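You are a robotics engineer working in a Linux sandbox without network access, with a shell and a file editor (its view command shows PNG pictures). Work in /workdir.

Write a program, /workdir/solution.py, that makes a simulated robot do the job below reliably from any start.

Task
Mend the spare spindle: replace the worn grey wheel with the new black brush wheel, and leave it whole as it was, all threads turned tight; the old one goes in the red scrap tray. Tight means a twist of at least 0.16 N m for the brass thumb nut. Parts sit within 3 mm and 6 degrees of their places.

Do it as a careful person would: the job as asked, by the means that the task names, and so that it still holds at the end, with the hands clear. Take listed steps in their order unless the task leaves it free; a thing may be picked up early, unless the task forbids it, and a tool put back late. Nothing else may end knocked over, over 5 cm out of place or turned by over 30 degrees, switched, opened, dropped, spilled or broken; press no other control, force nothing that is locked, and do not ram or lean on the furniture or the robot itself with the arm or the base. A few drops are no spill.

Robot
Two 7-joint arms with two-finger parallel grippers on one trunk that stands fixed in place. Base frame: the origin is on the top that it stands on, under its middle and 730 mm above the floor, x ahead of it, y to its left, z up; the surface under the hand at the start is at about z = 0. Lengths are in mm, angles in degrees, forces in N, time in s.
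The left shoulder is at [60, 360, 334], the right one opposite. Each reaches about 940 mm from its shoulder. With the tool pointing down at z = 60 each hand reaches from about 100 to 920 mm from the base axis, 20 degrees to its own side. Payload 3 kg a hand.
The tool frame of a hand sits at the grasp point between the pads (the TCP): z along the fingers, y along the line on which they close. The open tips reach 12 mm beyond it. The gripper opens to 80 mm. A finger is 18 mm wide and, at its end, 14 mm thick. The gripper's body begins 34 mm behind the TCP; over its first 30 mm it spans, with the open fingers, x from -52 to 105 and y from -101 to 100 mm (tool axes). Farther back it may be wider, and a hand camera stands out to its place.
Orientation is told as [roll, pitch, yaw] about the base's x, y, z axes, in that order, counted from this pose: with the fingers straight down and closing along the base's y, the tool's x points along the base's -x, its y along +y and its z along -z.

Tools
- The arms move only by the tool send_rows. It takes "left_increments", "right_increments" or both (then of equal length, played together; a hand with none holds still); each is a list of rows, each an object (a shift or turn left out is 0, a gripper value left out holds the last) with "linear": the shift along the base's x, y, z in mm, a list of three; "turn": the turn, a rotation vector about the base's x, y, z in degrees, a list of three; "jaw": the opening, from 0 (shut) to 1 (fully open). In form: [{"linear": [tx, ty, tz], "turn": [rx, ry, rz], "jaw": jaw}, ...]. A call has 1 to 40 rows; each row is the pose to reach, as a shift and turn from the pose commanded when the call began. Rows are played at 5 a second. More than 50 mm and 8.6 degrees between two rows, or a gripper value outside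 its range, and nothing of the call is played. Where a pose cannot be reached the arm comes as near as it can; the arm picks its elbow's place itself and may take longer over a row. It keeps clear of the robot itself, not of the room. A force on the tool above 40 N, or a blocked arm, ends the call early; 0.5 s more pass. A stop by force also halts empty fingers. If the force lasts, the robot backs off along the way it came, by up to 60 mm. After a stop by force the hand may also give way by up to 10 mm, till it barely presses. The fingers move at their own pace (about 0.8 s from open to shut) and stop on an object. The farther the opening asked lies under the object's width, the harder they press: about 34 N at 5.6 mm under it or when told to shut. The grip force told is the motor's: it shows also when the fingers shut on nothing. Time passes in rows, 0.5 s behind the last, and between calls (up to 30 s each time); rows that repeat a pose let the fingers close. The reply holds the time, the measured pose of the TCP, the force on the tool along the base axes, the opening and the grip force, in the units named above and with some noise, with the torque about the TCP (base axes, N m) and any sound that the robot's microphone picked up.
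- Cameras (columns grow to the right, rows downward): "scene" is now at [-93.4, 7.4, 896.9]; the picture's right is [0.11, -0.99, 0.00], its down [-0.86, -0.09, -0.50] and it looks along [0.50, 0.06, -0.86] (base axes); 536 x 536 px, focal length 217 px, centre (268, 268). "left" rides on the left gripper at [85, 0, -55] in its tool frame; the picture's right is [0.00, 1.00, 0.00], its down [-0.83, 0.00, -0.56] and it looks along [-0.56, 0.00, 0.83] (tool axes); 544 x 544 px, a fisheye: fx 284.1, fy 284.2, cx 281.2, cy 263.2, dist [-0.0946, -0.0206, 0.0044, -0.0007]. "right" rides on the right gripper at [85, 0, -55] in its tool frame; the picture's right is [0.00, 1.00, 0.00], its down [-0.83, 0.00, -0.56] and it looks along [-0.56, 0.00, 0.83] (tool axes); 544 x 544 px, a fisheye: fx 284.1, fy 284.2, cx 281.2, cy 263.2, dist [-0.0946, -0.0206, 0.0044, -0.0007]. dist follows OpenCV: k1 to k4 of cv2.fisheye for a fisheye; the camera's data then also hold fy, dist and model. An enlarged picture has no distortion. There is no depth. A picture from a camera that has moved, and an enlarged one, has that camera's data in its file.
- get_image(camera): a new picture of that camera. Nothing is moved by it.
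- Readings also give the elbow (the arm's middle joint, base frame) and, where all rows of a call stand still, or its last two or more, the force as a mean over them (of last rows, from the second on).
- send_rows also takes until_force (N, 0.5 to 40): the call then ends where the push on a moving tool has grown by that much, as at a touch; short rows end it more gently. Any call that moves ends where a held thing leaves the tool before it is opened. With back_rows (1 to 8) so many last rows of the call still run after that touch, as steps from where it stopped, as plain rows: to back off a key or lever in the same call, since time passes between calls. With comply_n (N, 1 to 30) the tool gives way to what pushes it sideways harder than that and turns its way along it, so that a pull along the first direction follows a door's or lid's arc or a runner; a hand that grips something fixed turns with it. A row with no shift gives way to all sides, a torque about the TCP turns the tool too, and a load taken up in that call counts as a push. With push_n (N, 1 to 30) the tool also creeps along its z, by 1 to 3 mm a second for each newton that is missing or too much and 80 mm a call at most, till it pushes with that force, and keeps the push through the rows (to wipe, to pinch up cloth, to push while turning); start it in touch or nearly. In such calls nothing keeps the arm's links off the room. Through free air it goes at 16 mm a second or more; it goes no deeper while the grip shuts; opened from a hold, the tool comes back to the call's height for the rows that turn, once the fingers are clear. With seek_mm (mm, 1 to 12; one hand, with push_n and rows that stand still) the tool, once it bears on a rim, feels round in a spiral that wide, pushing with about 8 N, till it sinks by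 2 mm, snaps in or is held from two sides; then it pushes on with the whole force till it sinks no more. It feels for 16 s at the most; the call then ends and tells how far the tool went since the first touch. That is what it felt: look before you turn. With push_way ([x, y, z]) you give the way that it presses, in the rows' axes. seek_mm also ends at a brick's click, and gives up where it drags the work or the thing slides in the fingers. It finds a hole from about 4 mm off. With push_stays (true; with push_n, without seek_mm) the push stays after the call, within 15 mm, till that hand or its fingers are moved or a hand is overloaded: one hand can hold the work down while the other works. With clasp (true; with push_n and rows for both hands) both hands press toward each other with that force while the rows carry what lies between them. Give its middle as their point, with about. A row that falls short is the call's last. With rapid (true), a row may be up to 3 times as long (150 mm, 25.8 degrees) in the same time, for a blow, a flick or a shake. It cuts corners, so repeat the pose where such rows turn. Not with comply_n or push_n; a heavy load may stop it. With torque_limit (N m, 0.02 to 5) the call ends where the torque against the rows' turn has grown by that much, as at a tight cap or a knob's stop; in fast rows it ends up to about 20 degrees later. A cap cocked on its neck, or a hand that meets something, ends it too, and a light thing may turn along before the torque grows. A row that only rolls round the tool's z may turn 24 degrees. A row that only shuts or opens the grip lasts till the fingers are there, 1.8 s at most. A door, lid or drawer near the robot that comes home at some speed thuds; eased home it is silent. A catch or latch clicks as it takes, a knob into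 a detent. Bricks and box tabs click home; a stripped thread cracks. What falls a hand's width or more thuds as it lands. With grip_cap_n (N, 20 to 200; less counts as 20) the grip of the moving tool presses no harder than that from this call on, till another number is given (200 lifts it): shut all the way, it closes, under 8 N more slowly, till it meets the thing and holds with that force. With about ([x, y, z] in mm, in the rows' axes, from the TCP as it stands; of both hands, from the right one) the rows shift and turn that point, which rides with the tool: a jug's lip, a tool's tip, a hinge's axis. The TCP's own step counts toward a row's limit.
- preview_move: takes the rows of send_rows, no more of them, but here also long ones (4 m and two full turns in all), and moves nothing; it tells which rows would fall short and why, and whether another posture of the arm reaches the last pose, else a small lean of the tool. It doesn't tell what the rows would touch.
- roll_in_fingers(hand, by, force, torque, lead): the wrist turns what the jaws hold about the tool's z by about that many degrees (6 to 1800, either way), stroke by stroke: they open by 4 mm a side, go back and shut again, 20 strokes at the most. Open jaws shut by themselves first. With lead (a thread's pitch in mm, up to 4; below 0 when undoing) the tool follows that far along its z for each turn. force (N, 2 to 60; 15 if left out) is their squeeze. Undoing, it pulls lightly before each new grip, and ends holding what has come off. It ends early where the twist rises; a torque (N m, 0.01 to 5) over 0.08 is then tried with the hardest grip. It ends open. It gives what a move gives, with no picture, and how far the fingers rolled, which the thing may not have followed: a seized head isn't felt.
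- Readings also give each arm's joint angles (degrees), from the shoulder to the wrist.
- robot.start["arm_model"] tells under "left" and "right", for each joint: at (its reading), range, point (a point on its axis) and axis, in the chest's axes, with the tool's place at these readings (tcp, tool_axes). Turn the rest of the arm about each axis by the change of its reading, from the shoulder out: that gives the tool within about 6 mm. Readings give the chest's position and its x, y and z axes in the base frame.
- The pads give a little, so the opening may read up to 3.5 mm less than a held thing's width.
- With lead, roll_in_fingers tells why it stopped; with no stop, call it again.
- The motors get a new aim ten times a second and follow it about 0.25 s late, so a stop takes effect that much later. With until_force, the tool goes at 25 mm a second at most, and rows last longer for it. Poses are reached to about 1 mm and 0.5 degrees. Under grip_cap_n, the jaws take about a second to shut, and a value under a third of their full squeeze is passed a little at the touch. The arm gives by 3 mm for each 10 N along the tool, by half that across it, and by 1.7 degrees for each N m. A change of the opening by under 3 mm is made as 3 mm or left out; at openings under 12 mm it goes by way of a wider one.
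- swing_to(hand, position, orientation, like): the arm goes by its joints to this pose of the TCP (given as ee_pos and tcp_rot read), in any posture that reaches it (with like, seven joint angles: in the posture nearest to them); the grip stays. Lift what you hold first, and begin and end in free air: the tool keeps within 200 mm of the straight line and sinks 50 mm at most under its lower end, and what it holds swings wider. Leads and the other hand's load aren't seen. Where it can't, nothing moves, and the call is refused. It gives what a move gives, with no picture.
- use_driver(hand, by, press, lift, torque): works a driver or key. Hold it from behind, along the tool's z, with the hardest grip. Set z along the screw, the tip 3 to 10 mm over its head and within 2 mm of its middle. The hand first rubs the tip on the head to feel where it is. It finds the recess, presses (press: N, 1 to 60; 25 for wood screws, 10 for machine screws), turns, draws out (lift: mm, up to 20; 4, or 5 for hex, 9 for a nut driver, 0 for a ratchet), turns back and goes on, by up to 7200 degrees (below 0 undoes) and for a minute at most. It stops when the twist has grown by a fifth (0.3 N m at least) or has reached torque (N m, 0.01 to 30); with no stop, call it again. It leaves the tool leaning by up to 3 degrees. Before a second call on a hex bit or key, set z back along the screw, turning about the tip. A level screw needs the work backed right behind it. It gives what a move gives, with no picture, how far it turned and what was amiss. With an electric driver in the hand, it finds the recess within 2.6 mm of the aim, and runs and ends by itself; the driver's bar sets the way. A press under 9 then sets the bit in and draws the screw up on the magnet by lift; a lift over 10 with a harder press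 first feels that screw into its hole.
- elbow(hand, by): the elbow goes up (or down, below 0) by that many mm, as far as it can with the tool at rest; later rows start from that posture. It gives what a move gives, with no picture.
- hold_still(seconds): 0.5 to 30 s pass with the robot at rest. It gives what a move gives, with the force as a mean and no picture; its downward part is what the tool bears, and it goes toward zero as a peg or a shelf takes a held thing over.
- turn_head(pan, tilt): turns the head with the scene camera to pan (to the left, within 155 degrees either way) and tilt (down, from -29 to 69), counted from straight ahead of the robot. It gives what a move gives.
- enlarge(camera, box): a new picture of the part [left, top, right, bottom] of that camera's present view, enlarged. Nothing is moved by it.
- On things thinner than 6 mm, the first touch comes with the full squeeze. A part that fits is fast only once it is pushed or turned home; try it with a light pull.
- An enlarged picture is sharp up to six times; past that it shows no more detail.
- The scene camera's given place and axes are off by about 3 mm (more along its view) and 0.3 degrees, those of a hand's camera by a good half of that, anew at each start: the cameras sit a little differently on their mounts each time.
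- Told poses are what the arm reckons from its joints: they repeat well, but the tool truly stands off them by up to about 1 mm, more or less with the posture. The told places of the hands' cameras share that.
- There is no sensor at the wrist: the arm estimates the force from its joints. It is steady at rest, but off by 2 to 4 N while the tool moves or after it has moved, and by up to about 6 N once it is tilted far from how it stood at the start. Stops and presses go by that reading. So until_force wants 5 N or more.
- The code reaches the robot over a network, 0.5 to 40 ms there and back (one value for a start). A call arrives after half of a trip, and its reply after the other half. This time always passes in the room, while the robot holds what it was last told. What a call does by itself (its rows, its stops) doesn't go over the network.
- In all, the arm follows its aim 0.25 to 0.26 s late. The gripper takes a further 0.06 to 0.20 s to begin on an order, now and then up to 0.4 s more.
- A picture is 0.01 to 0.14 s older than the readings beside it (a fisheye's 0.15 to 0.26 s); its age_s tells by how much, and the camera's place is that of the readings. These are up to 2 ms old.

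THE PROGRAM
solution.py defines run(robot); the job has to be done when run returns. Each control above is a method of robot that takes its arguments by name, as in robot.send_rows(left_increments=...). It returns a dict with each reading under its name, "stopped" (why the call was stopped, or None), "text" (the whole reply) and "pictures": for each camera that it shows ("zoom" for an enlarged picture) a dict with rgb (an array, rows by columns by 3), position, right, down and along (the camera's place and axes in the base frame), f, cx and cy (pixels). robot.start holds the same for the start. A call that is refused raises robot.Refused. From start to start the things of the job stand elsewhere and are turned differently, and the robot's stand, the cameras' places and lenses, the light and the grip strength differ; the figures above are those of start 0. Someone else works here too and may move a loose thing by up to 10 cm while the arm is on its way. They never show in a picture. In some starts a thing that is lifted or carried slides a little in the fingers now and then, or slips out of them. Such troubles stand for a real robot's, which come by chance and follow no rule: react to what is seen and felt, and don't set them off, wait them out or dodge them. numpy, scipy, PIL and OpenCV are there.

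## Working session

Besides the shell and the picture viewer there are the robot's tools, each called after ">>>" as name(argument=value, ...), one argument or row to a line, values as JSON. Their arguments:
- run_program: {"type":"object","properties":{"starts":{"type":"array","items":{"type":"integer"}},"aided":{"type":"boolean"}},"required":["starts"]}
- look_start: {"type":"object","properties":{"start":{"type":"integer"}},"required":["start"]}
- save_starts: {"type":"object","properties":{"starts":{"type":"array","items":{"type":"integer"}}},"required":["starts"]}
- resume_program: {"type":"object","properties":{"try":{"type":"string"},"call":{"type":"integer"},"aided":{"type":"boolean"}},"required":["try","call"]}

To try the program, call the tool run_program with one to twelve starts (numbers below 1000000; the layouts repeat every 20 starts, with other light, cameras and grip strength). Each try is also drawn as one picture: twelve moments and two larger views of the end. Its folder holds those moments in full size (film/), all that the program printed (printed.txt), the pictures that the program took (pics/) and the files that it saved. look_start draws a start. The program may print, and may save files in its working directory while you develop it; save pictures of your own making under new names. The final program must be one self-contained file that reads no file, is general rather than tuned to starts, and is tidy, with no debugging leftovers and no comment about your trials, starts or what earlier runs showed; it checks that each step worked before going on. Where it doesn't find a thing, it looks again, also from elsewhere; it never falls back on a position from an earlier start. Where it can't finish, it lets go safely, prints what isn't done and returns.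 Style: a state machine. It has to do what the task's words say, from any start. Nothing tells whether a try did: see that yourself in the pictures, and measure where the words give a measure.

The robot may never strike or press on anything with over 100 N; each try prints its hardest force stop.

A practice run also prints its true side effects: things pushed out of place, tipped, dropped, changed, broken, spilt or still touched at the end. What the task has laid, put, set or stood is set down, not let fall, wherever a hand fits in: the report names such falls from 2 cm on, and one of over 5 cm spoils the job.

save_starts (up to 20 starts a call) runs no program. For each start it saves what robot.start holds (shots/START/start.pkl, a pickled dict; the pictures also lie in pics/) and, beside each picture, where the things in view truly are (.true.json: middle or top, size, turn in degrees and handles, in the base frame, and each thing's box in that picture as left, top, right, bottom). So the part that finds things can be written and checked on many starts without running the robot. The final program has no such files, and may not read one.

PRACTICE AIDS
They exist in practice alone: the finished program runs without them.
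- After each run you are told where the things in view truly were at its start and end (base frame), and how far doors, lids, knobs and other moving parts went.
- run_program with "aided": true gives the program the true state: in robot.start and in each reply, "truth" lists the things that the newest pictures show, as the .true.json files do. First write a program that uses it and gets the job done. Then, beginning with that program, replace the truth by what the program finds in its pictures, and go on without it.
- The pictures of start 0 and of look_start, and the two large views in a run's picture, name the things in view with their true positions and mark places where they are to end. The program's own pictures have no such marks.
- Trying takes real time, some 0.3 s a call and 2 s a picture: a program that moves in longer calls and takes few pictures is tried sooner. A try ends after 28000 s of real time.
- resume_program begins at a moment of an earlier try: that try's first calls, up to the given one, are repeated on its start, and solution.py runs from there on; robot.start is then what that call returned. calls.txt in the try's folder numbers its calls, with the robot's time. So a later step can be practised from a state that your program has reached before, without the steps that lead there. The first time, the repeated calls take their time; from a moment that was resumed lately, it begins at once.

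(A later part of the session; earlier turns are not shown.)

```bash
cd /workdir && cat src/c_plan.py
```

```text
# ---------------------------------------------------------------------------- the arms' reach

class Arm:
    """Kinematics of one arm, for many postures at once."""

    HAND = np.array(            # balls in the tool frame: x, y, z, radius
        [[0, y, -6, 10] for y in (-47, -30, 30, 47)] + [[0, y, -62, 34] for y in (-72, -36, 0, 36, 72)]
        + [[-38, 0, -60, 24], [94, 0, -64, 24], [58, 0, -80, 18]]
        + [[0, 0, z, 48] for z in (-125, -170, -215, -260)], float)
    LINKS = [(3, 4, 0.0, 70), (3, 4, 0.25, 65), (3, 4, 0.5, 65), (3, 4, 0.75, 65), (3, 4, 1.0, 62),
             (4, 6, 0.5, 55)]   # balls between two joints: from, to, share of the way, radius
    WRIST_BULGE = 60.0
    REST = np.array([0.0, -48.0, 0.0, 108.0, 0.0, 105.0, 0.0])

    def __init__(self, model, chest):
        self.zero = np.array(model['at'])
        self.low, self.high = np.array(model['range']).T
        self.points = np.array(model['point']) + chest
        self.axes = np.array(model['axis']) / length(model['axis'])[:, None]
        self.tcp = np.array(model['tcp']) + chest
        self.tool = np.array(model['tool_axes']).T
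        self.shoulder = self.points[0, :2]
        self.radii = np.r_[self.HAND[:, 3], [link[3] for link in self.LINKS], 55, 55]

    def forward(self, joints):
        """TCP, tool axes, and a point and the axis of each joint."""
        turn, shift = np.tile(np.eye(3), (len(joints), 1, 1)), np.zeros((len(joints), 3))
        points, axes = [], []
        for point, axis, angle in zip(self.points, self.axes, (joints - self.zero).T):
            points.append(turn @ point + shift)
            axes.append(turn @ axis)
            turn = turn @ Rotation.from_rotvec(angle[:, None] * axis, degrees=True).as_matrix()
            shift = points[-1] - turn @ point
        return turn @ self.tcp + shift, turn @ self.tool, np.stack(points, 1), np.stack(axes, 1)

    def solve(self, joints, position, tool, rounds, stiff=None):
        """The nearest joint angles for these poses, and by how many mm they miss them."""
        lever = 300.0
        for left in range(rounds, -1, -1):
            tcp, now, points, axes = self.forward(joints)
            error = np.hstack([(position - tcp) / lever, np.radians(turn_between(now, tool))])
            if left == 0:
                return joints, lever * length(error)
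            effect = np.concatenate([np.cross(axes, tcp[:, None] - points) / lever, axes], 2)
            if stiff is not None:
                effect[:, stiff] = 0.0
            normal = np.swapaxes(effect, 1, 2) @ effect + 2e-3 * np.eye(6)
            step = np.degrees(effect @ np.linalg.solve(normal, error[..., None]))[..., 0]
            joints = joints + step / np.maximum(1.0, np.abs(step).max(1, keepdims=True) / 25.0)

    def postures(self, position, tool, swivel):
        """Elbow-up joint angles for these poses, with the upper arm rolled by swivel."""
        joints = np.tile([0.0, 10.0, 0.0, 125.0, 0.0, 55.0, 0.0], (len(position), 1))
        joints[:, 2] = swivel
        wrist = (position - 150.0 * tool[..., 2])[:, :2] - self.shoulder
        joints[:, 0] = np.degrees(np.arctan2(wrist[:, 1], wrist[:, 0])) * np.sign(self.axes[0, 2]) - swivel
        _, now, _, axes = self.forward(joints)
        side = np.einsum('ij,ij->i', np.cross(now[..., 1], tool[..., 1]), axes[:, 6])
        joints[:, 6] = np.degrees(np.arctan2(side, np.einsum('ij,ij->i', now[..., 1], tool[..., 1])))
        joints, _ = self.solve(joints, position, tool, 16, stiff=2)
        middle = (self.low + self.high) / 2
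        return middle + wrapped(joints - middle)

    def balls(self, joints):
        """Centres of the balls that wrap the hand, the wrist and the forearm."""
        tcp, tool, points, axes = self.forward(joints)
        hand = tcp[:, None] + np.einsum('nij,kj->nki', tool, self.HAND[:, :3])
        links = [points[:, a] + share * (points[:, b] - points[:, a]) for a, b, share, _ in self.LINKS]
        links += [points[:, 5] + way * self.WRIST_BULGE * axes[:, 5] for way in (-1, 1)]
        return np.concatenate([hand, np.stack(links, 1)], 1)

    def margin(self, joints):
        return np.minimum(joints - self.low, self.high - joints).min(-1)


def off_post(points, xy, radius, top, bottom=0.0):
    """Distance from an upright cylinder."""
    return beyond(length(points[..., :2] - xy) - radius, np.maximum(points[..., 2] - top, bottom - points[..., 2]))


def off_box(points, xy, yaw, half, top):
    """Distance from a box that stands on the table."""
    offset = points - at(xy, 0.0)
    return beyond(beyond(np.abs(offset @ heading(yaw)) - half[0], np.abs(offset @ heading(yaw + 90.0)) - half[1]),
                  points[..., 2] - top)


def beyond(one, other):
    """Distance from a corner, given the distances beyond its two faces."""
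    return np.hypot(np.maximum(one, 0), np.maximum(other, 0)) + np.minimum(np.maximum(one, other), 0)


def righting(part, cant):
    """For a part whose axis lies so in the tool frame: the lean that stands it best, and how far its axis then rises."""
    rises = [(tool_axes(0.0, lean) @ cant)[2] for lean in LEANS]
    rises = np.abs(rises) if part.reversible else np.array(rises)
    return LEANS[rises.argmax()], rises.max()


@dataclass
class Bench:
    """What is known to be where."""
    spindle: np.ndarray = None
    tray: np.ndarray = None
    tray_yaw: float = 0.0
    leaflet: np.ndarray = None          # middle of its front foot
    leaflet_yaw: float = 0.0            # from its front to its back
    far_edge: float = None
    left_edge: float = None
    right_edge: float = None
    stack: list = field(default_factory=lambda: list(AS_FOUND))
    loose: dict = field(default_factory=dict)       # part: the middle of its top
    taken: list = field(default_factory=list)       # places where something unknown was felt
    kept: list = field(default_factory=list)        # places that a hand will need
    fallen: set = field(default_factory=set)        # loose parts that may not lie flat and the right way up
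    hemmed_in: set = field(default_factory=set)     # fallen parts that the stack keeps the hands from
    false_leads: list = field(default_factory=list)     # a part, and a place where something else looks like it

    mapped = property(lambda self: self.spindle is not None)
    middle = property(lambda self: self.spindle + [60.0, 0.0])      # of the room that the hands have

    def mark(self, part, fallen):
        self.fallen = self.fallen | {part} if fallen else self.fallen - {part}

    def top_of_stack(self):
        return seated_top(self.stack[-1]) if self.stack else SHOULDER_Z

    def perches(self):
        """The levels at which a part may come to rest on the spindle."""
        return {self.top_of_stack(), self.top_of_stack() - HUB_HEIGHT, SHAFT_TIP_Z - 2.0}

    def on_spindle(self, point):
        return length(point[:2] - self.spindle) < DISC_RADIUS + 8.0 and point[2] > SHOULDER_Z

    def on_shaft(self, top, part):
        """Whether an upright part with its top there sits where it belongs, or the nut on the shaft's tip."""
        return length(top[:2] - self.spindle) < 5.0 and (part is NUT or top[2] < self.top_of_stack() + part.height + 7.0)

    def settled(self, part, top, axis):
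        """A part's top and axis, corrected: unless something is under it, a part that is not steep lies flat."""
        middle = top - axis * part.height / 2
        if part.reversible and axis[2] < 0.0:
            axis = -axis
        if abs(axis[2]) > 0.82 and self.off_things(at(middle, 0.0), (part,)) > part.radius - 4.0:
            middle, axis = at(middle, part.height / 2 + TRAY_FLOOR * (self.beyond_tray(middle) < 0.0)), UP * np.sign(axis[2])
        return middle + axis * part.height / 2, axis

    def beyond_tray(self, points):
        """How far points lie outside the tray's walls, seen from above."""
        offset = at(points[..., :2] - self.tray, 0.0)
        return np.abs(offset @ heading(self.tray_yaw + np.array([0.0, 90.0])).T).max(-1) - TRAY_HALF

    def in_tray(self, top, part):
        """Whether a part with its top there lies flat on the tray's floor."""
        return self.beyond_tray(top) < 4.0 - part.radius and top[2] < TRAY_FLOOR + part.height + 6.0

    def off_spindle(self, points):
        gaps = [off_post(points, self.spindle, radius, seated_top(part) - upper)
                for part in self.stack for radius, _, upper, _ in part.bodies[:2]]
        return np.minimum.reduce(gaps + [off_box(points, self.spindle, 0.0, PLATE_HALF, PLATE_HEIGHT),
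                                         off_post(points, self.spindle, FLANGE.hub, SHOULDER_Z),
                                         off_post(points, self.spindle, SHAFT_RADIUS, SHAFT_TIP_Z)])

    def off_tray(self, points):
        return beyond(np.abs(self.beyond_tray(points) + 2.0) - 2.0, points[..., 2] - TRAY_HEIGHT)

    def off_leaflet(self, points):
        if self.leaflet is None:
            return np.full(points.shape[:-1], np.inf)
        back = heading(self.leaflet_yaw)
        box = off_box(points, self.leaflet + back[:2] * LEAFLET_DEPTH / 2, self.leaflet_yaw,
                      (LEAFLET_DEPTH / 2, LEAFLET_HALF), LEAFLET_HEIGHT)
        face = (LEAFLET_SLANT * UP - LEAFLET_HEIGHT * back) / np.hypot(LEAFLET_SLANT, LEAFLET_HEIGHT)
        return np.maximum(box, (points - at(self.leaflet, 0.0)) @ face)

    def off_room(self, points):
        """Distance from the walls, the next bench and the leaflet."""
        walls = np.minimum(self.far_edge - points[..., 0], points[..., 1] - self.right_edge) - 10.0
        return np.minimum.reduce([walls, beyond(self.left_edge - points[..., 1], points[..., 2] - LEAFLET_HEIGHT),
                                  self.off_leaflet(points)])

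    def off_things(self, points, but=()):
        """Distance from the spindle, the tray and the loose parts, but for those that are named."""
        gaps = [off_post(points, top[:2], part.radius, max(top[2], 20.0))
                for part, top in self.loose.items() if part not in but]
        gaps += [off_post(points, xy, DISC_RADIUS, TRAY_HEIGHT) for xy in self.taken]
        gaps += [off(points) for name, off in (('spindle', self.off_spindle), ('tray', self.off_tray))
                 if name not in but]
        return np.minimum.reduce(gaps + [np.full(points.shape[:-1], np.inf)])


@dataclass
class Stance:
    """A hand over the table."""
    side: str
    azimuth: float
    lean: float
    place: np.ndarray       # of the TCP, from CARRY_Z up
    joints: np.ndarray
    ease: float = 1.0
    jaw: float = 1.0        # where room is scarce: the opening, and the way from the part to the grip
    shift: np.ndarray = 0.0


class Planner:
    """Rates moves by their ease: 0 is touching or at a joint's stop, 1 is comfortable."""

    EASY_ANGLE, EASY_GAP = 14.0, 25.0
    BEST_EASE, FAIR_EASE, LEAST_EASE = 1.6, 0.4, 0.15
    MAST = [(75.0, 0.0, 150.0), (25.0, 0.0, np.inf)]        # radius, bottom, top
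    ARM_BASE = [(100.0, 0.0, 140.0), (82.0, 0.0, 460.0), (125.0, 240.0, 440.0)]
    EYE = np.array([85.0, 0.0, -55.0])                      # a hand's camera in the tool frame
    EYE_AXES = np.array([[-0.56, 0.0, 0.83], [-0.83, 0.0, -0.56]])      # along, and down toward the fingers

    def __init__(self, start, bench):
        chest = np.array(start['chest position'])
        self.arms = {side: Arm(start['arm_model'][side], chest) for side in ('left', 'right')}
        self.bench = bench
        self.other_arm = {side: self.arms[other].balls(Arm.REST[None])[0]
                          for side, other in (('left', 'right'), ('right', 'left'))}

    def off_body(self, points, mast=MAST):
        posts = [(np.zeros(2), mast)] + [(arm.shoulder, self.ARM_BASE) for arm in self.arms.values()]
        return np.minimum.reduce([off_post(points, xy, radius, top, bottom)
                                  for xy, shape in posts for radius, bottom, top in shape])

    def sight_gap(self, eyes, points, but=()):
        """By how much the lines from the eyes to these points miss the known things."""
        eyes, points = np.broadcast_arrays(eyes, points)
        way = points + np.multiply.outer(np.linspace(0.0, 0.8, 24) ** 2, eyes - points)
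        gaps = [self.bench.off_leaflet(way), self.bench.off_things(way, but), self.off_body(way, self.MAST[:1])]
        return np.min(gaps, (0, 1))

    def sight(self, places, azimuths, lean, point, part):
        """The ways from a part to the camera of a hand at CARRY_Z; zero where that has no free view of it."""
        tool = tool_axes(azimuths, lean)
        eyes = at(places, CARRY_Z) + tool @ self.EYE
        ways = (eyes - point) / length(eyes - point)[..., None]
        along, down = (-(ways * (tool @ axis)).sum(-1) for axis in self.EYE_AXES)
        free = self.sight_gap(eyes, point + 35.0 * ways, (part, 'tray')) > 5.0
        return ways * (free & (along > 0.88) & (down < 0.2))[..., None]

    def ease(self, side, joints, but=(), load=0.0):
        """Of postures. The hand may come near the things named in but; load is the radius of what it holds."""
        arm, bench = self.arms[side], self.bench
        balls = arm.balls(joints)
        other = (cdist(balls.reshape(-1, 3), self.other_arm[side]) - arm.radii).min(1)
        things = bench.off_things(balls, but)
        if 'fingers' in but:
            things[:, :4] = np.inf
        gap = np.minimum.reduce([bench.off_room(balls), things, self.off_body(balls), other.reshape(balls.shape[:2])])
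        gap = np.minimum((gap - arm.radii).min(1), bench.off_room(balls[:, :4].mean(1)) - load)
        return np.minimum(np.minimum(arm.margin(joints) / self.EASY_ANGLE, gap / self.EASY_GAP), self.BEST_EASE)

    def trace(self, side, joints, path, but=(), load=0.0):
        """Follows poses (positions, tool axes) from these joint angles: their ease, and the last angles."""
        ease = np.inf
        for position, tool in path:
            joints, miss = self.arms[side].solve(joints, position, tool, 4)
            ease = np.minimum(ease, np.minimum(self.ease(side, joints, but, load), 2.0 - miss / 3.0))
        return ease, joints

    def swings(self, side, starts, ends, load):
        """Ease of swings that go straight by the joints. The tool must not stray far or sink."""
        starts, ends = np.broadcast_arrays(starts, ends)
        joints = (starts[:, None] + np.linspace(0.0, 1.0, 20)[:, None] * (ends - starts)[:, None]).reshape(-1, 7)
        tcp = self.arms[side].forward(joints)[0].reshape(len(starts), -1, 3)
        stray = length(tcp - np.linspace(tcp[:, 0], tcp[:, -1], tcp.shape[1], axis=1)).max(1)
        sink = np.minimum(tcp[:, 0, 2], tcp[:, -1, 2]) - tcp[..., 2].min(1)
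        ease = self.ease(side, joints, load=load).reshape(len(starts), -1).min(1)
        return np.where((stray < 175.0) & (sink < 38.0) & (tcp[..., 2].min(1) > SWING_Z - 38.0), ease, -np.inf)

    def route(self, side, start, goal, load=0.0):
        """Postures to swing through, the goal last, so that the arm clears the room. None if there are none."""
        need = min(1.0, *self.ease(side, np.array([start, goal]), load=load)) - 0.1
        if self.swings(side, start[None], goal, load)[0] > need:
            return [goal]
        dice = np.random.default_rng(0)
        vias = dice.dirichlet((1.5, 1.5, 1.0), 250) @ np.array([start, goal, Arm.REST])
        vias += dice.normal(0.0, 12.0, vias.shape)
        vias = vias[self.ease(side, vias, load=load) > 1.0]
        first, last = self.swings(side, start, vias, load) > need, self.swings(side, vias, goal, load) > need
        way = np.abs(vias - start).max(1), np.abs(vias - goal).max(1)
        if (first & last).any():
            return [vias[np.where(first & last, way[0] + way[1], np.inf).argmin()], goal]
        pairs = np.array(list(itertools.product(vias[first][:15], vias[last][:15]))).reshape(-1, 2, 7)
        clear = pairs[self.swings(side, pairs[:, 0], pairs[:, 1], load) > need] if len(pairs) else []
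        return [*clear[0], goal] if len(clear) else None

    def stances(self, sides, xy, z, leans, but=(), near=None, turn=0.0):
        """Ways to come down on xy as far as z and to turn there, the best first, with the joints at SWING_Z.

        Of ways that are alike in ease, those with joint angles near the given ones come first. Beside a shoulder,
        the hand may come in from farther out.
        """
        azimuth, swivel = (a.ravel() for a in np.meshgrid(np.arange(-180.0, 180.0, 10.0), [-35.0, 0.0, 35.0, 70.0]))
        outward = min((xy[:2] - arm.shoulder for arm in self.arms.values()), key=length)
        asides = [np.zeros(2)]
        if length(outward) < 300.0 and 'spindle' not in but and z < CARRY_Z - HOVER:
            asides += [60.0 * (outward / length(outward) + [ahead, 0.0]) for ahead in (0.0, 1.0)]
        found = []
        for side, lean, aside in itertools.product(sides, leans, asides):
            place, tool, depth = grip_place(xy, azimuth, lean), tool_axes(azimuth, lean), max(z, lowest_grip(lean))
            low = self.arms[side].postures(at(place, depth), tool, swivel)
            rise = [at(place, depth), *np.linspace(at(place, depth + HOVER), at(place + aside, CARRY_Z), 4),
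                    at(place + aside, SWING_Z)]
            ease, high = self.trace(side, low, [(position, tool) for position in rise], but)
            if turn:
                sweep = [(rise[0], tool_axes(azimuth + angle, lean)) for angle in np.linspace(0.0, turn, 10)]
                ease = np.minimum(ease, self.trace(side, low, sweep, but)[0])
            cost = np.abs(swivel) / 300.0 + (length(aside) + (0.0 if near is None else length(high - near))) / 400.0
            found += [(ease[i] - cost[i], Stance(side, azimuth[i], lean, place[i] + aside, high[i], ease[i]))
                      for i in np.flatnonzero(ease > self.LEAST_EASE)]
        return ranked(found)

    def finger_room(self, part, point, stance):
        """How far the fingers, opened as the stance says, stay from other things on their way down to these points."""
        finger = itertools.product((-9.0, 0.0, 9.0), 40.0 * stance.jaw + np.array([0.0, 14.0]), (12.0, 0.0, -15.0, -30.0))
        fingers = np.array([(x, way * y, z) for x, y, z in finger for way in (-1, 1)])
        swept = fingers @ tool_axes(stance.azimuth, stance.lean).T + np.linspace(0.0, 150.0, 11)[:, None, None] * UP
        grips = at(grip_place(point, stance.azimuth, stance.lean), np.maximum(point[:, 2], lowest_grip(stance.lean)))
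        return self.bench.off_things(grips[:, None, None] + swept, (part,)).min((1, 2))

    def rightings(self, part, point, axis):
        """Stances for gripping a fallen part, first those that let another lean stand it upright."""
        found = []
        for stance in self.stances(self.arms, point, point[2] + 5.0, LEANS, (part, 'fingers')):
            cant = axis @ tool_axes(stance.azimuth, stance.lean)
            askew = abs(cant[1])
            if part.disc_colour and (askew > 0.45 or cant[2] > -0.7):
                continue
            span = part.hub * np.sqrt(1.0 - askew ** 2) + (part.height - part.hub_height / 2) * askew
            stance.jaw = min(1.0, (span + 5.0) / 40.0)
            shifts = np.array([ahead * heading(stance.azimuth) + up * UP for ahead in (0, -5, 5) for up in (0, 5, 10)])
            room = self.finger_room(part, point + shifts, stance)
            merit = np.where(room > -1.0, np.minimum(room, 4.0) / 4.0 - length(shifts) / 15.0, -np.inf)
            stance.shift = shifts[merit.argmax()]
            gain = min(righting(part, cant)[1], 0.85) - axis[2]
            found.append((2.0 * gain - 3.0 * min(askew, 0.6) + min(stance.ease, 0.8) + merit.max(), stance))
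        return ranked(entry for entry in found if entry[0] > -np.inf)

    def carries(self, stance, part, places, azimuths, z, but=()):
        """Ease of carrying a part from a stance to each of these places and azimuths, and of lowering it there."""
        goal, tool = grip_place(places, azimuths, stance.lean), tool_axes(azimuths, stance.lean)
        path = [(at(stance.place + share * (goal - stance.place), CARRY_Z),
                 tool_axes(stance.azimuth + share * (azimuths - stance.azimuth), stance.lean))
                for share in np.linspace(0.0, 1.0, 9)]
        start = np.tile(stance.joints, (len(goal), 1))
        ease, over = self.trace(stance.side, start, path, ('spindle', part), part.radius)
        for heights in (np.linspace(CARRY_Z, z, 4)[1:], [SWING_Z]):
            leg = [(at(goal, height), tool) for height in heights]
            ease = np.minimum(ease, self.trace(stance.side, over, leg, (part, *but), part.radius)[0])
        return ease

    def lookouts(self, stance, part, point, eyes):
        """Places and azimuths that show a point, first those from which it looks least as it does from these eyes."""
        ticks = np.linspace(-120.0, 120.0, 7)
        x, y, turn = (a.ravel() for a in np.meshgrid(ticks, ticks, np.linspace(-135.0, 135.0, 7)))
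        places, azimuths = point[:2] + np.stack([x, y], 1), stance.azimuth + turn
        ways = self.sight(places, azimuths, stance.lean, point, part)
        ease = self.carries(stance, part, places, azimuths, CARRY_Z)
        alike = np.max([ways @ (eye - point) / length(eye - point) for eye in eyes], 0)
        order = np.argsort(alike + np.abs(turn) / 3000.0)
        return [(places[i], azimuths[i]) for i in order if ways[i].any() and ease[i] > self.FAIR_EASE]

    def room(self, part, points):
        """How much room to spare a part has at these points of the table, with the hand that comes for it."""
        bench = self.bench
        gaps = [bench.off_room(points) - 30.0, self.off_body(at(points, CARRY_Z + 60.0)) - 30.0,
                bench.off_things(points, (part,)), bench.beyond_tray(points),
                length(points - at(bench.spindle, 0.0)) - 95.0]
        gaps += [length(points - at(xy, 0.0)) - 35.0 for xy in bench.kept if part is not BLACK]
        return np.minimum.reduce(gaps) - part.radius

    def free_places(self, part):
        """Places on the table with room for this part, the best first, and their costs.

        Good places are near the spindle and handy for the left arm, and the way there leads over bare table.
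        """
        bench = self.bench
        x, y = np.meshgrid(np.arange(150.0, bench.far_edge, 35.0), np.arange(bench.right_edge, bench.left_edge, 35.0))
        points = at(np.stack([x.ravel(), y.ravel()], 1), 0.0)
        room = self.room(part, points)
        places, room = points[room > 20.0, :2], room[room > 20.0]
        way = at(np.linspace(np.broadcast_to(bench.spindle, places.shape), places, 12), 5.0)
        crossed = np.mean(np.minimum(bench.off_things(way, ('spindle', part)), bench.beyond_tray(way)) < part.radius, 0)
        reach = length(places - self.arms['left'].shoulder)
        costs = (length(places - bench.spindle) + np.abs(reach - 480.0)) / 500.0 + crossed
        costs -= np.minimum(room, 130.0 if part in bench.fallen else 60.0) / 80.0
        return places[np.argsort(costs)], np.sort(costs)

    def parkings(self, stance, part):
        """Places and azimuths to which a held part can be carried and set down, the best first."""
        places, costs = self.free_places(part)
        index, turn = (a.ravel() for a in np.meshgrid(range(min(len(places), 110)), np.arange(-120.0, 121.0, 30.0)))
        ease = self.carries(stance, part, places[index], stance.azimuth + turn, part.height + part.grip)
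        order = np.argsort(costs[index] + np.abs(turn) / 400.0 - np.minimum(ease, 1.2))
        return [(places[index[i]], stance.azimuth + turn[i]) for i in order if ease[i] > self.LEAST_EASE]
```

```bash
cd /workdir && cat src/d_hand.py
```

```text
# ---------------------------------------------------------------------------- moving

class Link:
    """Calls the robot and keeps its newest readings."""

    def __init__(self, robot):
        self.robot, self.readings = robot, dict(robot.start)

    def call(self, name, **arguments):
        try:
            reply = getattr(self.robot, name)(**arguments)
        except self.robot.Refused as refusal:
            raise Trouble(f'{name} was refused ({refusal})') from refusal
        self.readings.update(reply)
        return reply

    def picture(self, camera, box=None):
        if box is None:
            return self.call('get_image', camera=camera)['pictures'][camera]
        return self.call('enlarge', camera=camera, box=box)['pictures']['zoom']


class Hand:
    """One hand and its camera. Its commanded pose is a place (aim), an azimuth and a lean."""

    ROW_TURN, ROW_ROLL, MOST_ROWS = 8.0, 23.0, 40
    FREE_STEP, CARRY_STEP, SLIDE_STEP, TOUCH_STEP = 40.0, 25.0, 5.0, 1.5

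    def __init__(self, link, side, arm):
        self.link, self.side, self.arm = link, side, arm
        self.held = None
        self.firm = True                # the held part sits squarely in the fingers
        self.cant = -UP                 # its axis in the tool frame
        self.azimuth = self.lean = 0.0
        self.skew = np.eye(3)           # how the tool is turned from what azimuth and lean say
        self.take_stock()
        self.way_out = None             # where it has to pass CARRY_Z on its way up
        self.lens = link.robot.start['pictures'][side]
        view = View(self.lens)
        self.mount = (view.position - self.position) @ self.tool, view.axes @ self.tool
        self.camera_shift = np.zeros(3)

    def reading(self, name):
        return np.array(self.link.readings[f'{self.side}_{name}'], float)

    position = property(lambda self: self.reading('ee_pos'))
    joints = property(lambda self: self.reading('joint angles'))
    width = property(lambda self: float(self.reading('width')))
    resting = property(lambda self: np.abs(self.joints - Arm.REST).max() < 25.0 and self.position[2] > 600.0)
    square = property(lambda self: np.allclose(self.skew, np.eye(3)))
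    pose = property(lambda self: np.r_[self.aim, self.azimuth, self.lean])
    stance = property(lambda self: Stance(self.side, self.azimuth, self.lean, self.aim[:2], self.joints))

    @property
    def tool(self):
        return Rotation.from_euler('xyz', self.reading('tcp_rot'), degrees=True).as_matrix() @ FINGERS_DOWN

    def axes(self, pose):
        return tool_axes(pose[3], pose[4]) @ self.skew

    def take_stock(self):
        """Takes the measured pose as the commanded one, as the robot does after a stop."""
        self.aim, self.aim_tool = self.position, self.tool
        self.azimuth += wrapped(bearing(np.cross(UP, self.tool[:, 1])) - self.azimuth)
        if length(turn_between(self.tool, self.axes(self.pose))) > self.ROW_TURN:
            self.skew = tool_axes(self.azimuth, self.lean).T @ self.tool

    def adopt(self, stance):
        """Counts azimuth and lean as the stance does, in which the hand stands."""
        self.azimuth, self.lean, self.skew = stance.azimuth, stance.lean, np.eye(3)

    def place_for(self, xy, z):
        """Where the TCP stands to hold a hub at xy."""
        return at(grip_place(xy, self.azimuth, self.lean), z)

    def grips(self, part):
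        return -4.0 < self.width - 2.0 * part.hub < 2.5 if self.firm else self.width > 5.0

    def check_hold(self, reply):
        if self.held and ('left the tool' in (reply['stopped'] or '') or not self.grips(self.held)):
            part, self.held = self.held, None
            self.take_stock()
            raise Trouble(f'the {part.name} slipped out')

    def path(self, targets, step, turn=ROW_TURN):
        """Poses, a step apart, along straight lines through the targets: places, with or without azimuth and lean."""
        poses = [self.pose]
        for target in targets:
            goal = np.hstack([np.r_[target], poses[-1][len(np.r_[target]):]])
            change = goal - poses[-1]
            count = np.ceil(max(length(change[:3]) / step, length(change[3:]) / turn, 1e-6))
            poses += list(np.linspace(poses[-1], goal, int(count) + 1)[1:])
        return poses[1:]

    def play(self, poses, jaw=None, **options):
        """Plays the poses, and tells why the robot stopped short of the last, if it did."""
        if length(turn_between(self.aim_tool, self.axes(self.pose))) > 0.5:
            poses = [self.pose] + poses
        for first in range(0, len(poses), self.MOST_ROWS):
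            batch, start = poses[first:first + self.MOST_ROWS], self.aim
            rows = [{'linear': (pose[:3] - start).tolist(), **({} if jaw is None else {'jaw': jaw}),
                     'turn': turn_between(self.aim_tool, self.axes(pose)).tolist()} for pose in batch]
            reply = self.link.call('send_rows', **{f'{self.side}_increments': rows}, **options)
            self.aim, (self.azimuth, self.lean) = batch[-1][:3], batch[-1][3:]
            self.aim_tool = self.axes(batch[-1])
            self.check_hold(reply)
            if reply['stopped']:
                if 'as far along as the tool got' in reply['stopped']:
                    way = (self.aim - start) / length(self.aim - start)
                    self.aim = start + way * ((self.position - start) @ way)
                else:
                    self.take_stock()
                return reply['stopped']
            if 'push_n' in options:
                self.aim = at(self.aim, self.position[2])
            if length(self.position - self.aim) > 7.0 or length(turn_between(self.tool, self.aim_tool)) > 4.0:
                self.take_stock()
                raise Trouble(f'the {self.side} hand fell short of its pose')
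        return None

    def can_follow(self, *targets):
        """Whether the robot agrees to go through these targets, which keep the lean."""
        rows = [{'linear': (pose[:3] - self.aim).tolist(), 'turn': [0.0, 0.0, float(pose[3] - self.azimuth)]}
                for pose in self.path(targets, 120.0, 30.0)]
        reply = self.link.call('preview_move', **{f'{self.side}_increments': rows})
        return not any('fall short' in name for name in reply)

    def travel(self, *targets, jaw=None):
        """Goes through free air."""
        stopped = self.play(self.path(targets, self.CARRY_STEP if self.held else self.FREE_STEP), jaw)
        if stopped:
            raise Trouble(f'the {self.side} hand was stopped on its way ({stopped})')
        self.aim = self.aim + 0.3 * (self.position - self.aim)

    def rise(self, z=CARRY_Z):
        """Goes up clear of whatever it is at."""
        way = []
        if self.way_out is not None and self.aim[2] < CARRY_Z - HOVER:
            way += [at(self.aim, max(self.aim[2], min(self.aim[2] + HOVER, 110.0))), at(self.way_out, CARRY_Z)]
        self.way_out = None
        last = way[-1] if way else self.aim
        if last[2] < z - 1.0:
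            way.append(at(last, z))
        if way:
            self.travel(*way)

    def feel_to(self, z, force, step):
        """Goes straight up or down, unless it meets this force. Tells whether it got there."""
        return not self.play(self.path([at(self.aim, z)], step), until_force=force)

    def lower_to(self, z):
        """Goes down, the last of the way slowly, till it is there or touches something. Tells where it got."""
        if self.feel_to(z + 4.0, 8.0, self.SLIDE_STEP):
            self.feel_to(z, 6.0, self.TOUCH_STEP)
        return self.position[2]

    def slide(self, z):
        """Goes up or down the shaft, and tries a little aside where it catches. Tells whether it got there."""
        middle, back = self.aim, 1.5 * np.sign(self.aim[2] - z)
        for aside, way in zip(np.linspace(0.6, 1.6, 8), itertools.count(0.0, 135.0)):
            if self.feel_to(z, 14.0, self.SLIDE_STEP):
                return True
            self.play(self.path([at(middle + aside * heading(way), self.aim[2] + back)], self.SLIDE_STEP))
        self.play(self.path([at(middle, self.aim[2])], self.SLIDE_STEP))
        return False

    def roll(self, angle, rise=0.0, pivot=None, turn=ROW_ROLL, **options):
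        """Turns the upright tool round its own axis or round an upright one at the pivot."""
        poses = self.path([(self.aim + rise * UP, self.azimuth + angle)], self.FREE_STEP, turn)
        if pivot is not None:
            arm = at(self.aim, 0.0) - at(pivot, 0.0)
            for pose in poses:
                pose[:3] += about_up(pose[3] - self.azimuth) @ arm - arm
        return self.play(poses, **options)

    def set_jaw(self, jaw):
        if jaw > 0.0:
            self.held = None
        self.play([self.pose] * 2, jaw)

    def shut_on(self, part, axis=None):
        """Shuts the fingers on the hub of a part that lies flat, or anyhow on one that lies with this axis."""
        self.firm, self.cant = axis is None, self.tool.T @ (UP if axis is None else axis)
        self.set_jaw(0.0)
        if not self.grips(part):
            raise Trouble(f'the fingers missed the {part.name}')

    def swing(self, joints):
        """Goes by the joints to a posture. Tells whether it got there."""
        position, tool = (value[0] for value in self.arm.forward(joints[None])[:2])
        angles = Rotation.from_matrix(tool @ FINGERS_DOWN).as_euler('xyz', degrees=True)
        reply = self.link.call('swing_to', hand=self.side, position=position.tolist(), orientation=angles.tolist(),
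                               like=joints.tolist())
        self.take_stock()
        self.skew = tool_axes(self.azimuth, self.lean).T @ self.tool
        self.check_hold(reply)
        if reply['stopped'] or length(self.position - position) > 7.0:
            return False
        self.aim, self.aim_tool = position, tool
        return True

    def look(self, centre, half=None):
        """A view with the hand's camera: the whole, or enlarged on a level square round a point."""
        self.check_hold(self.link.call('hold_still', seconds=0.5))
        right, down, along = self.mount[1] @ self.tool.T
        shift = self.tool @ self.camera_shift
        whole = View({**self.lens, 'position': self.position + self.tool @ self.mount[0],
                      'right': right, 'down': down, 'along': along}, shift)
        return View(self.link.picture(self.side, half and whole.box_round(centre, half)), shift)
```

```bash
cd /workdir && sed -n 1,360p src/e_job.py
```

```text
# ---------------------------------------------------------------------------- the job

class Job:
    """The state machine. Each state is a method that does one step, checks it, and returns the next state."""

    SURE, GAUGED, FITTED = 0.45, 0.5, 0.55      # least scores of a thing spotted, a top gauged and a pose fitted
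    MOST_TROUBLES, MOST_STEPS = 7, 200
    STROKE, TWIST, AJAR = 270.0, 0.3, 0.65

    def __init__(self, robot):
        self.link, self.bench = Link(robot), Bench()
        self.planner = Planner(robot.start, self.bench)
        self.hands = {side: Hand(self.link, side, arm) for side, arm in self.planner.arms.items()}
        self.main = self.hand = self.hands['left']
        self.part = None                # the part that is being dealt with
        self.lie = None                 # of that part, if it has fallen: where to grip it, and its axis
        self.stance = {}                # at the spindle, by lean
        self.axis = {}                  # the shaft's, as the main hand sees it, by lean
        self.surveyed = self.laid_out = self.scrapped = self.tight = self.inspected = False
        self.troubles = Counter()
        self.setbacks = 0               # how often the present step has gone wrong

    def run(self):
        state = self.choose
        for _ in range(self.MOST_STEPS):
            step = state, self.part
            self.setbacks = self.troubles[step]
            try:
                state = state()
            except (Trouble, ValueError, cv2.error) as trouble:
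                print(f'{state.__name__}: {trouble}')
                self.troubles[step] += 1
                hopeless = isinstance(trouble, DeadEnd) or self.troubles[step] > self.MOST_TROUBLES
                state = None if hopeless else self.recover
            if state is None:
                break
        self.finish()

    def choose(self):
        """Picks the next step from what is where."""
        bench, stack, hand = self.bench, self.bench.stack, self.hand
        if hand.held is GREY and self.surveyed and hand.firm:
            return self.scrap
        if hand.held:
            due = self.scrapped and not bench.hemmed_in and stack + [hand.held] == MENDED[:len(stack) + 1]
            if not (due and hand is self.main and hand.lean == hand.held.lean and hand.firm):
                return self.park
            return self.start_nut if hand.held is NUT else self.put_on
        if not self.surveyed:
            return self.survey
        if not self.axis:
            return self.sight_shaft
        for part in [BLACK] + AS_FOUND:
            unsure = part not in bench.loose or part in bench.fallen
            if unsure and part not in stack and not (stack and part in bench.hemmed_in):
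                self.part = part
                return self.examine if part in bench.loose else self.search
        if not self.laid_out and BLACK not in bench.hemmed_in:
            self.part = BLACK
            return self.lay_out
        if stack != MENDED[:len(stack)] or bench.hemmed_in:
            self.part = stack[-1]
            return self.undo_nut if self.part is NUT else self.take_off
        if stack != MENDED or not self.scrapped:
            self.part = MENDED[len(stack)] if self.scrapped else GREY
            return self.pick_up
        if not self.tight:
            return self.tighten
        return None if self.inspected else self.inspect

    # ---- getting about

    def swing(self, hand, goal):
        """Swings a hand to a posture by a clear route. Tells whether it got there."""
        hand.rise()
        if hand.aim[2] < SWING_Z - 5.0 and self.bench.mapped and not hand.can_follow(at(hand.aim, SWING_Z)):
            hand.travel(at((hand.aim[:2] + self.bench.middle) / 2, hand.aim[2]))
        hand.rise(SWING_Z)
        load = hand.held.radius if hand.held else 0.0
        route = self.planner.route(hand.side, hand.joints, goal, load) if self.bench.mapped else [goal]
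        for posture in route or []:
            before, held = hand.joints, hand.held
            try:
                if not hand.swing(posture):
                    hand.swing(before)
                    return False
            except Trouble:
                if hand.held is not held:
                    raise
                return False
        return bool(route)

    def rest_arms(self, but=None):
        """Takes the arms out of each other's way, and out of the head camera's view of the table."""
        for hand in self.hands.values():
            if hand is not but and not hand.resting and not self.swing(hand, Arm.REST):
                hand.travel(at(0.8 * hand.aim[:2] + 0.2 * hand.arm.shoulder + [30.0, 0.0], hand.aim[2] + 80.0))
                if not self.swing(hand, Arm.REST):
                    raise Trouble(f'the {hand.side} arm does not get to its rest')

    def stand(self, stances, xy, z):
        """Takes up the first stance from which the robot agrees to come down to z, and waits at CARRY_Z."""
        first = 3 * self.setbacks % max(1, len(stances))
        stances = stances[first:] + stances[:first]
        for stance in stances[:3] + stances[3:33:3]:
            hand = self.hands[stance.side]
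            self.rest_arms(but=hand)
            self.hand = hand
            if self.swing(hand, stance.joints):
                hand.adopt(stance)
                low = hand.place_for(xy, max(z, lowest_grip(stance.lean)))
                way = [at(stance.place, CARRY_Z), at(low, min(z + HOVER, CARRY_Z)), low]
                if hand.can_follow(*way):
                    hand.travel(way[0], jaw=None if hand.held else 1.0)
                    return stance
        raise Trouble('no stance reaches the place')

    def stand_at_spindle(self, lean):
        """Brings the main hand over the shaft, in the same stance each time for a lean."""
        low = seated_top(BLACK) + BLACK.grip if lean else NUT_TOP_Z + NUT.grip
        stances = [self.stance[lean]] if lean in self.stance else self.planner.stances(
            ['left'], self.bench.spindle, low, [lean], ('spindle',), turn=0.0 if lean else self.STROKE)
        self.stance[lean] = self.stand(stances, self.axis.get(lean, self.bench.spindle), low)

    def stand_to_see(self, point, part):
        """Brings a hand to where its camera has a free view of a point. Tells whether there is such a stance."""
        for share in (0.0, 0.25, 0.5):
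            place = point[:2] + share * (self.bench.middle - point[:2])
            stances = [stance for stance in self.planner.stances(self.hands, place, CARRY_Z, [LEAN / 2])
                       if self.planner.sight(stance.place, stance.azimuth, stance.lean, point, part).any()]
            if stances:
                self.stand(stances, place, CARRY_Z)
                return True
        return False

    def carry_to(self, options, z):
        """Goes to the first (place, azimuth) at which the robot agrees to lower the hand to z and to raise it."""
        hand = self.hand
        for place, azimuth in itertools.islice(options, 12 if hand.square else 0):
            goal = grip_place(place, azimuth, hand.lean)
            if hand.can_follow((at(goal, CARRY_Z), azimuth), at(goal, z), at(goal, SWING_Z)):
                hand.travel((at(goal, CARRY_Z), azimuth))
                return place
        return None

    def way_to_spindle(self, stance, part):
        """For carrying a part over the shaft, with the hand facing as it has to: the best azimuth and its ease."""
        facing = self.stance[part.lean].azimuth + self.STROKE * (part is NUT)
        azimuths = stance.azimuth + wrapped(facing - stance.azimuth) + np.array([0.0, -360.0, 360.0])
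        ease = self.planner.carries(stance, part, np.tile(self.axis[part.lean], (3, 1)), azimuths,
                                    seated_top(part) + part.grip, ('spindle',))
        return azimuths[ease.argmax()], ease.max()

    def fitting_stances(self, part, top):
        """Stances in which the main hand takes a loose part as it is to be fitted, the best first."""
        stances = self.planner.stances(['left'], top, top[2] + part.grip, [part.lean], (part,),
                                       self.stance[part.lean].joints)
        return [stance for stance in stances if stance.ease > Planner.FAIR_EASE]

    def grasp(self, point, axis=None):
        """Comes down on a loose part from just over it, takes it and lifts it a little."""
        hand, part = self.hand, self.part
        z = max(point[2], lowest_grip(hand.lean))
        self.bench.mark(part, fallen=True)
        hand.travel(hand.place_for(point, z + (25.0 if axis is None else HOVER)))
        if hand.lower_to(z) > z + (3.0 if axis is None else 7.0):
            raise Trouble(f'the fingers met something beside the {part.name}')
        hand.shut_on(part, axis)
        hand.held, top = part, self.bench.loose.pop(part)
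        if not hand.slide(hand.aim[2] + 25.0):
            hand.set_jaw(1.0)
            self.bench.loose[part] = top
            raise Trouble(f'the {part.name} is caught')
        self.bench.mark(part, fallen=not hand.firm)

    def set_down(self, floor):
        """Lowers the held part till it stands, lets go and rises. Tells whether it got down to the floor."""
        hand, part = self.hand, self.hand.held
        z = floor + (max(part.height + part.grip, lowest_grip(hand.lean)) if hand.firm else lowest_grip(hand.lean))
        slack = 13.0 if hand.firm else part.radius + 10.0
        hand.travel(at(hand.aim, z + max(HOVER, slack + 15.0)))
        down = hand.lower_to(z - 0.5) < z + slack
        if down:
            hand.set_jaw(1.0)
        hand.rise()
        return down

    # ---- looking

    def gauge(self, part, guess, reach, rises=(0.0,), bore=True):
        """Looks closely at a part's top: the view and the top's middle, or None for that."""
        view = self.hand.look(guess, part.hub + reach + 6.0)
        share, top = gauge_top(view, part, guess, reach, rises, bore)
        return view, top if share > self.GAUGED else None

    def gauge_nut(self):
        """The height of the top of the nut on its thread."""
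        _, top = self.gauge(NUT, at(self.axis[NUT.lean], NUT_TOP_Z), 5.0, np.arange(-2.0, 13.0, 2.0))
        if top is None or length(top[:2] - self.axis[NUT.lean]) > 4.0:
            raise Trouble('the nut is not seen on the shaft')
        return top[2]

    def overviews(self):
        """The whole table as each camera sees it while the arms rest."""
        self.rest_arms()
        self.link.call('turn_head', pan=0.0, tilt=66.0)
        self.link.call('hold_still', seconds=0.5)
        return {camera: View(self.link.picture(camera)) for camera in ('scene', 'right', 'left')}

    def tiles(self, overviews):
        """Enlarged pieces of the overviews, each with its centre and reach."""
        for (camera, whole), y in itertools.product(overviews.items(), (-130.0, 260.0, -480.0)):
            centre = np.array([330.0, y, 0.0])
            yield View(self.link.picture(camera, whole.box_round(centre, 300.0))), centre, 400.0

    def search_views(self):
        """Views of the table, each with its centre and reach: under the hand, from above, then piece by piece."""
        bench = self.bench
        if not self.hand.resting:
            here = at(self.hand.aim, 0.0)
            yield self.hand.look(here, 180.0), here, 150.0
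        yield from self.tiles(self.overviews())
        for index, x in enumerate((240.0, 480.0)):
            for y in np.linspace(bench.left_edge - 130.0, bench.right_edge + 130.0, 5)[::(-1) ** index]:
                centre = np.array([x, y, 0.0])
                if self.stand_to_see(centre, self.part):
                    yield self.hand.look(centre, 230.0), centre, 220.0

    def vacant(self, part, view, but=()):
        """A test of the points at which this view would show nothing known, so that the part may be there."""
        bench = self.bench
        others = [top for other, top in bench.loose.items() if other is not part]
        others += [place for other, place in bench.false_leads if other is part]

        def test(points):
            return np.all([bench.off_room(at(points, 0.0)) > -10.0,
                           self.planner.sight_gap(view.position, points, (part, *but)) > 3.0]
                          + [length(points[..., :2] - place[:2]) > 25.0 for place in others], 0)

        return test

    def spot_flat(self, part, view, centre, reach, floors=(0.0,), but=('tray',)):
        """Notes where a part lies, if the view shows it flat within reach of the centre, at one of these levels."""
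        vacant = self.vacant(part, view, but)
        score, top = max((spot_part(view, part, at(centre, floor + part.height), reach, vacant) for floor in floors),
                         key=lambda entry: entry[0] - 0.002 * entry[1][2])
        if score > self.SURE:
            self.bench.loose[part] = top
        return score > self.SURE

    def spot_anyhow(self, part, view, centre, reach):
        """Notes where a part seems to lie, if the view shows a patch like it within reach of the centre."""
        vacant = self.vacant(part, view)
        score, middle = spot_patch(view, part, at(centre, part.radius / 2), reach,
                                   lambda points: vacant(points) & (self.bench.beyond_tray(points) > 4.0))
        if score > self.SURE:
            self.bench.loose[part] = middle
        return score > self.SURE

    def see_loose(self, part, reach=130.0):
        """Looks for a part round the place where it was last known. Tells how far from there it is."""
        known = self.bench.loose.pop(part)
        view, floor = self.hand.look(known, reach + 30.0), known[2] - part.height
        if not self.spot_flat(part, view, known, reach, {0.0, floor}):
            raise Trouble(f'the {part.name} is not where it was')
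        return length(self.bench.loose[part] - known)

    def see_tray(self):
        """Looks for the tray round the place where it was last known. Tells how far from there it is."""
        known = at(self.bench.tray, TRAY_HEIGHT - 5.0)
        score, tray, yaw = spot_tray(self.hand.look(known), known, 130.0)
        if score < 0.35:
            self.surveyed = False
            raise Trouble('the scrap tray is not where it was')
        self.bench.tray, self.bench.tray_yaw = tray[:2], yaw
        return length(tray - known)

    def spot_on_spindle(self, part):
        """Notes where a part lies, if a look at the spindle shows it there."""
        self.stand_at_spindle(part.lean)
        seat = at(self.axis[part.lean], self.bench.top_of_stack())
        return self.spot_flat(part, self.hand.look(seat, 90.0), seat, 55.0, self.bench.perches(), ('spindle',))

    def look_round(self, part):
        """Looks closely at a loose part from three sides, for its top and its axis."""
        bench, point = self.bench, self.bench.loose[part]
        if not self.stand_to_see(point, part):
            raise Trouble(f'no hand gets a view of the {part.name}')
        if bench.on_spindle(point):
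            floors = bench.perches()
        else:
            shot = self.hand.look(point, part.radius + 130.0), point, 110.0
            if self.spot_anyhow(part, *shot) or self.spot_flat(part, *shot):
                point = bench.loose[part]
            point, floors = at(point, part.radius / 2), (0.0, PLATE_HEIGHT)
        views = [self.hand.look(point, part.radius + 40.0)]
        for _ in range(2):
            eyes = [view.position for view in views]
            self.carry_to(self.planner.lookouts(self.hand.stance, part, point, eyes), CARRY_Z)
            views.append(self.hand.look(point, part.radius + 40.0))
        score, top, axis = fit_pose(views, part, point, floors)
        if score < self.FITTED:
            raise Trouble(f'that is not the {part.name}')
        return top, axis

    # ---- states that find things

    def survey(self):
        """Finds the table, the leaflet, the tray, the spindle and the new wheel, with all three cameras."""
        bench, overviews = self.bench, self.overviews()
        views = list(overviews.values())
        bench.far_edge, bench.left_edge, bench.right_edge = edges = spot_edges(views)
        if edges[0] < 400.0 or edges[1] - edges[2] < 600.0:
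            raise Trouble('the table is not seen')
        bench.leaflet, bench.leaflet_yaw = spot_leaflet(views, edges)
        score, tray, yaw = best_of(spot_tray(view, at(TABLE_MIDDLE, TRAY_HEIGHT / 2), 700.0) for view in views)
        if score < self.SURE:
            raise Trouble('the scrap tray is not seen')
        bench.tray, bench.tray_yaw = tray[:2], yaw
        if not self.axis:
            tiles = list(self.tiles(overviews))
            score, top = best_of(spot_spindle(*tile, lambda points: bench.off_room(at(points, 0.0)) > 30.0)
                                 for tile in tiles)
            if score < self.SURE:
                raise Trouble('the spindle is not seen')
            bench.spindle, self.stance = top[:2], {}
            for tile in tiles:
                if self.spot_flat(BLACK, *tile):
                    break
        self.surveyed = True
        return self.choose

    def sight_shaft(self):
        """Looks at the nut from several sides, for the shaft's axis and for the camera's place on the hand."""
        hand, bench = self.main, self.bench
        hand.camera_shift, self.surveyed = np.zeros(3), False
        self.stand_at_spindle(NUT.lean)
        view, top = self.gauge(NUT, at(bench.spindle, NUT_TOP_Z), 28.0, (-4.0, 0.0, 4.0))
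        if top is None:
            raise Trouble('the nut is not seen')
        bench.spindle = along_ray(view, top, NUT_TOP_Z)[:2]
        sightings = []
        for height, turn in ((60.0, 0.0), (60.0, 180.0), (18.0, 0.0), (18.0, -180.0)):
            if turn:
                hand.roll(turn)
            else:
                hand.travel(at(bench.spindle, NUT_TOP_Z + height))
            view, top = self.gauge(NUT, at(bench.spindle, NUT_TOP_Z), 16.0, (-6.0, -3.0, 0.0, 3.0, 6.0))
            if top is None:
                raise Trouble('the nut is not seen')
            sightings.append((view, hand.tool, top))
        bench.spindle, hand.camera_shift = sight_axis(sightings)
        self.stand_at_spindle(LEAN)
        hand.travel(hand.place_for(bench.spindle, NUT_TOP_Z + 20.0))
        view, top = self.gauge(NUT, at(bench.spindle, NUT_TOP_Z), 6.0)
        if top is None or length(top - at(bench.spindle, NUT_TOP_Z)) > 4.0:
            raise Trouble('the views of the nut disagree')
        self.axis = {NUT.lean: bench.spindle, LEAN: along_ray(view, top, NUT_TOP_Z)[:2]}
```

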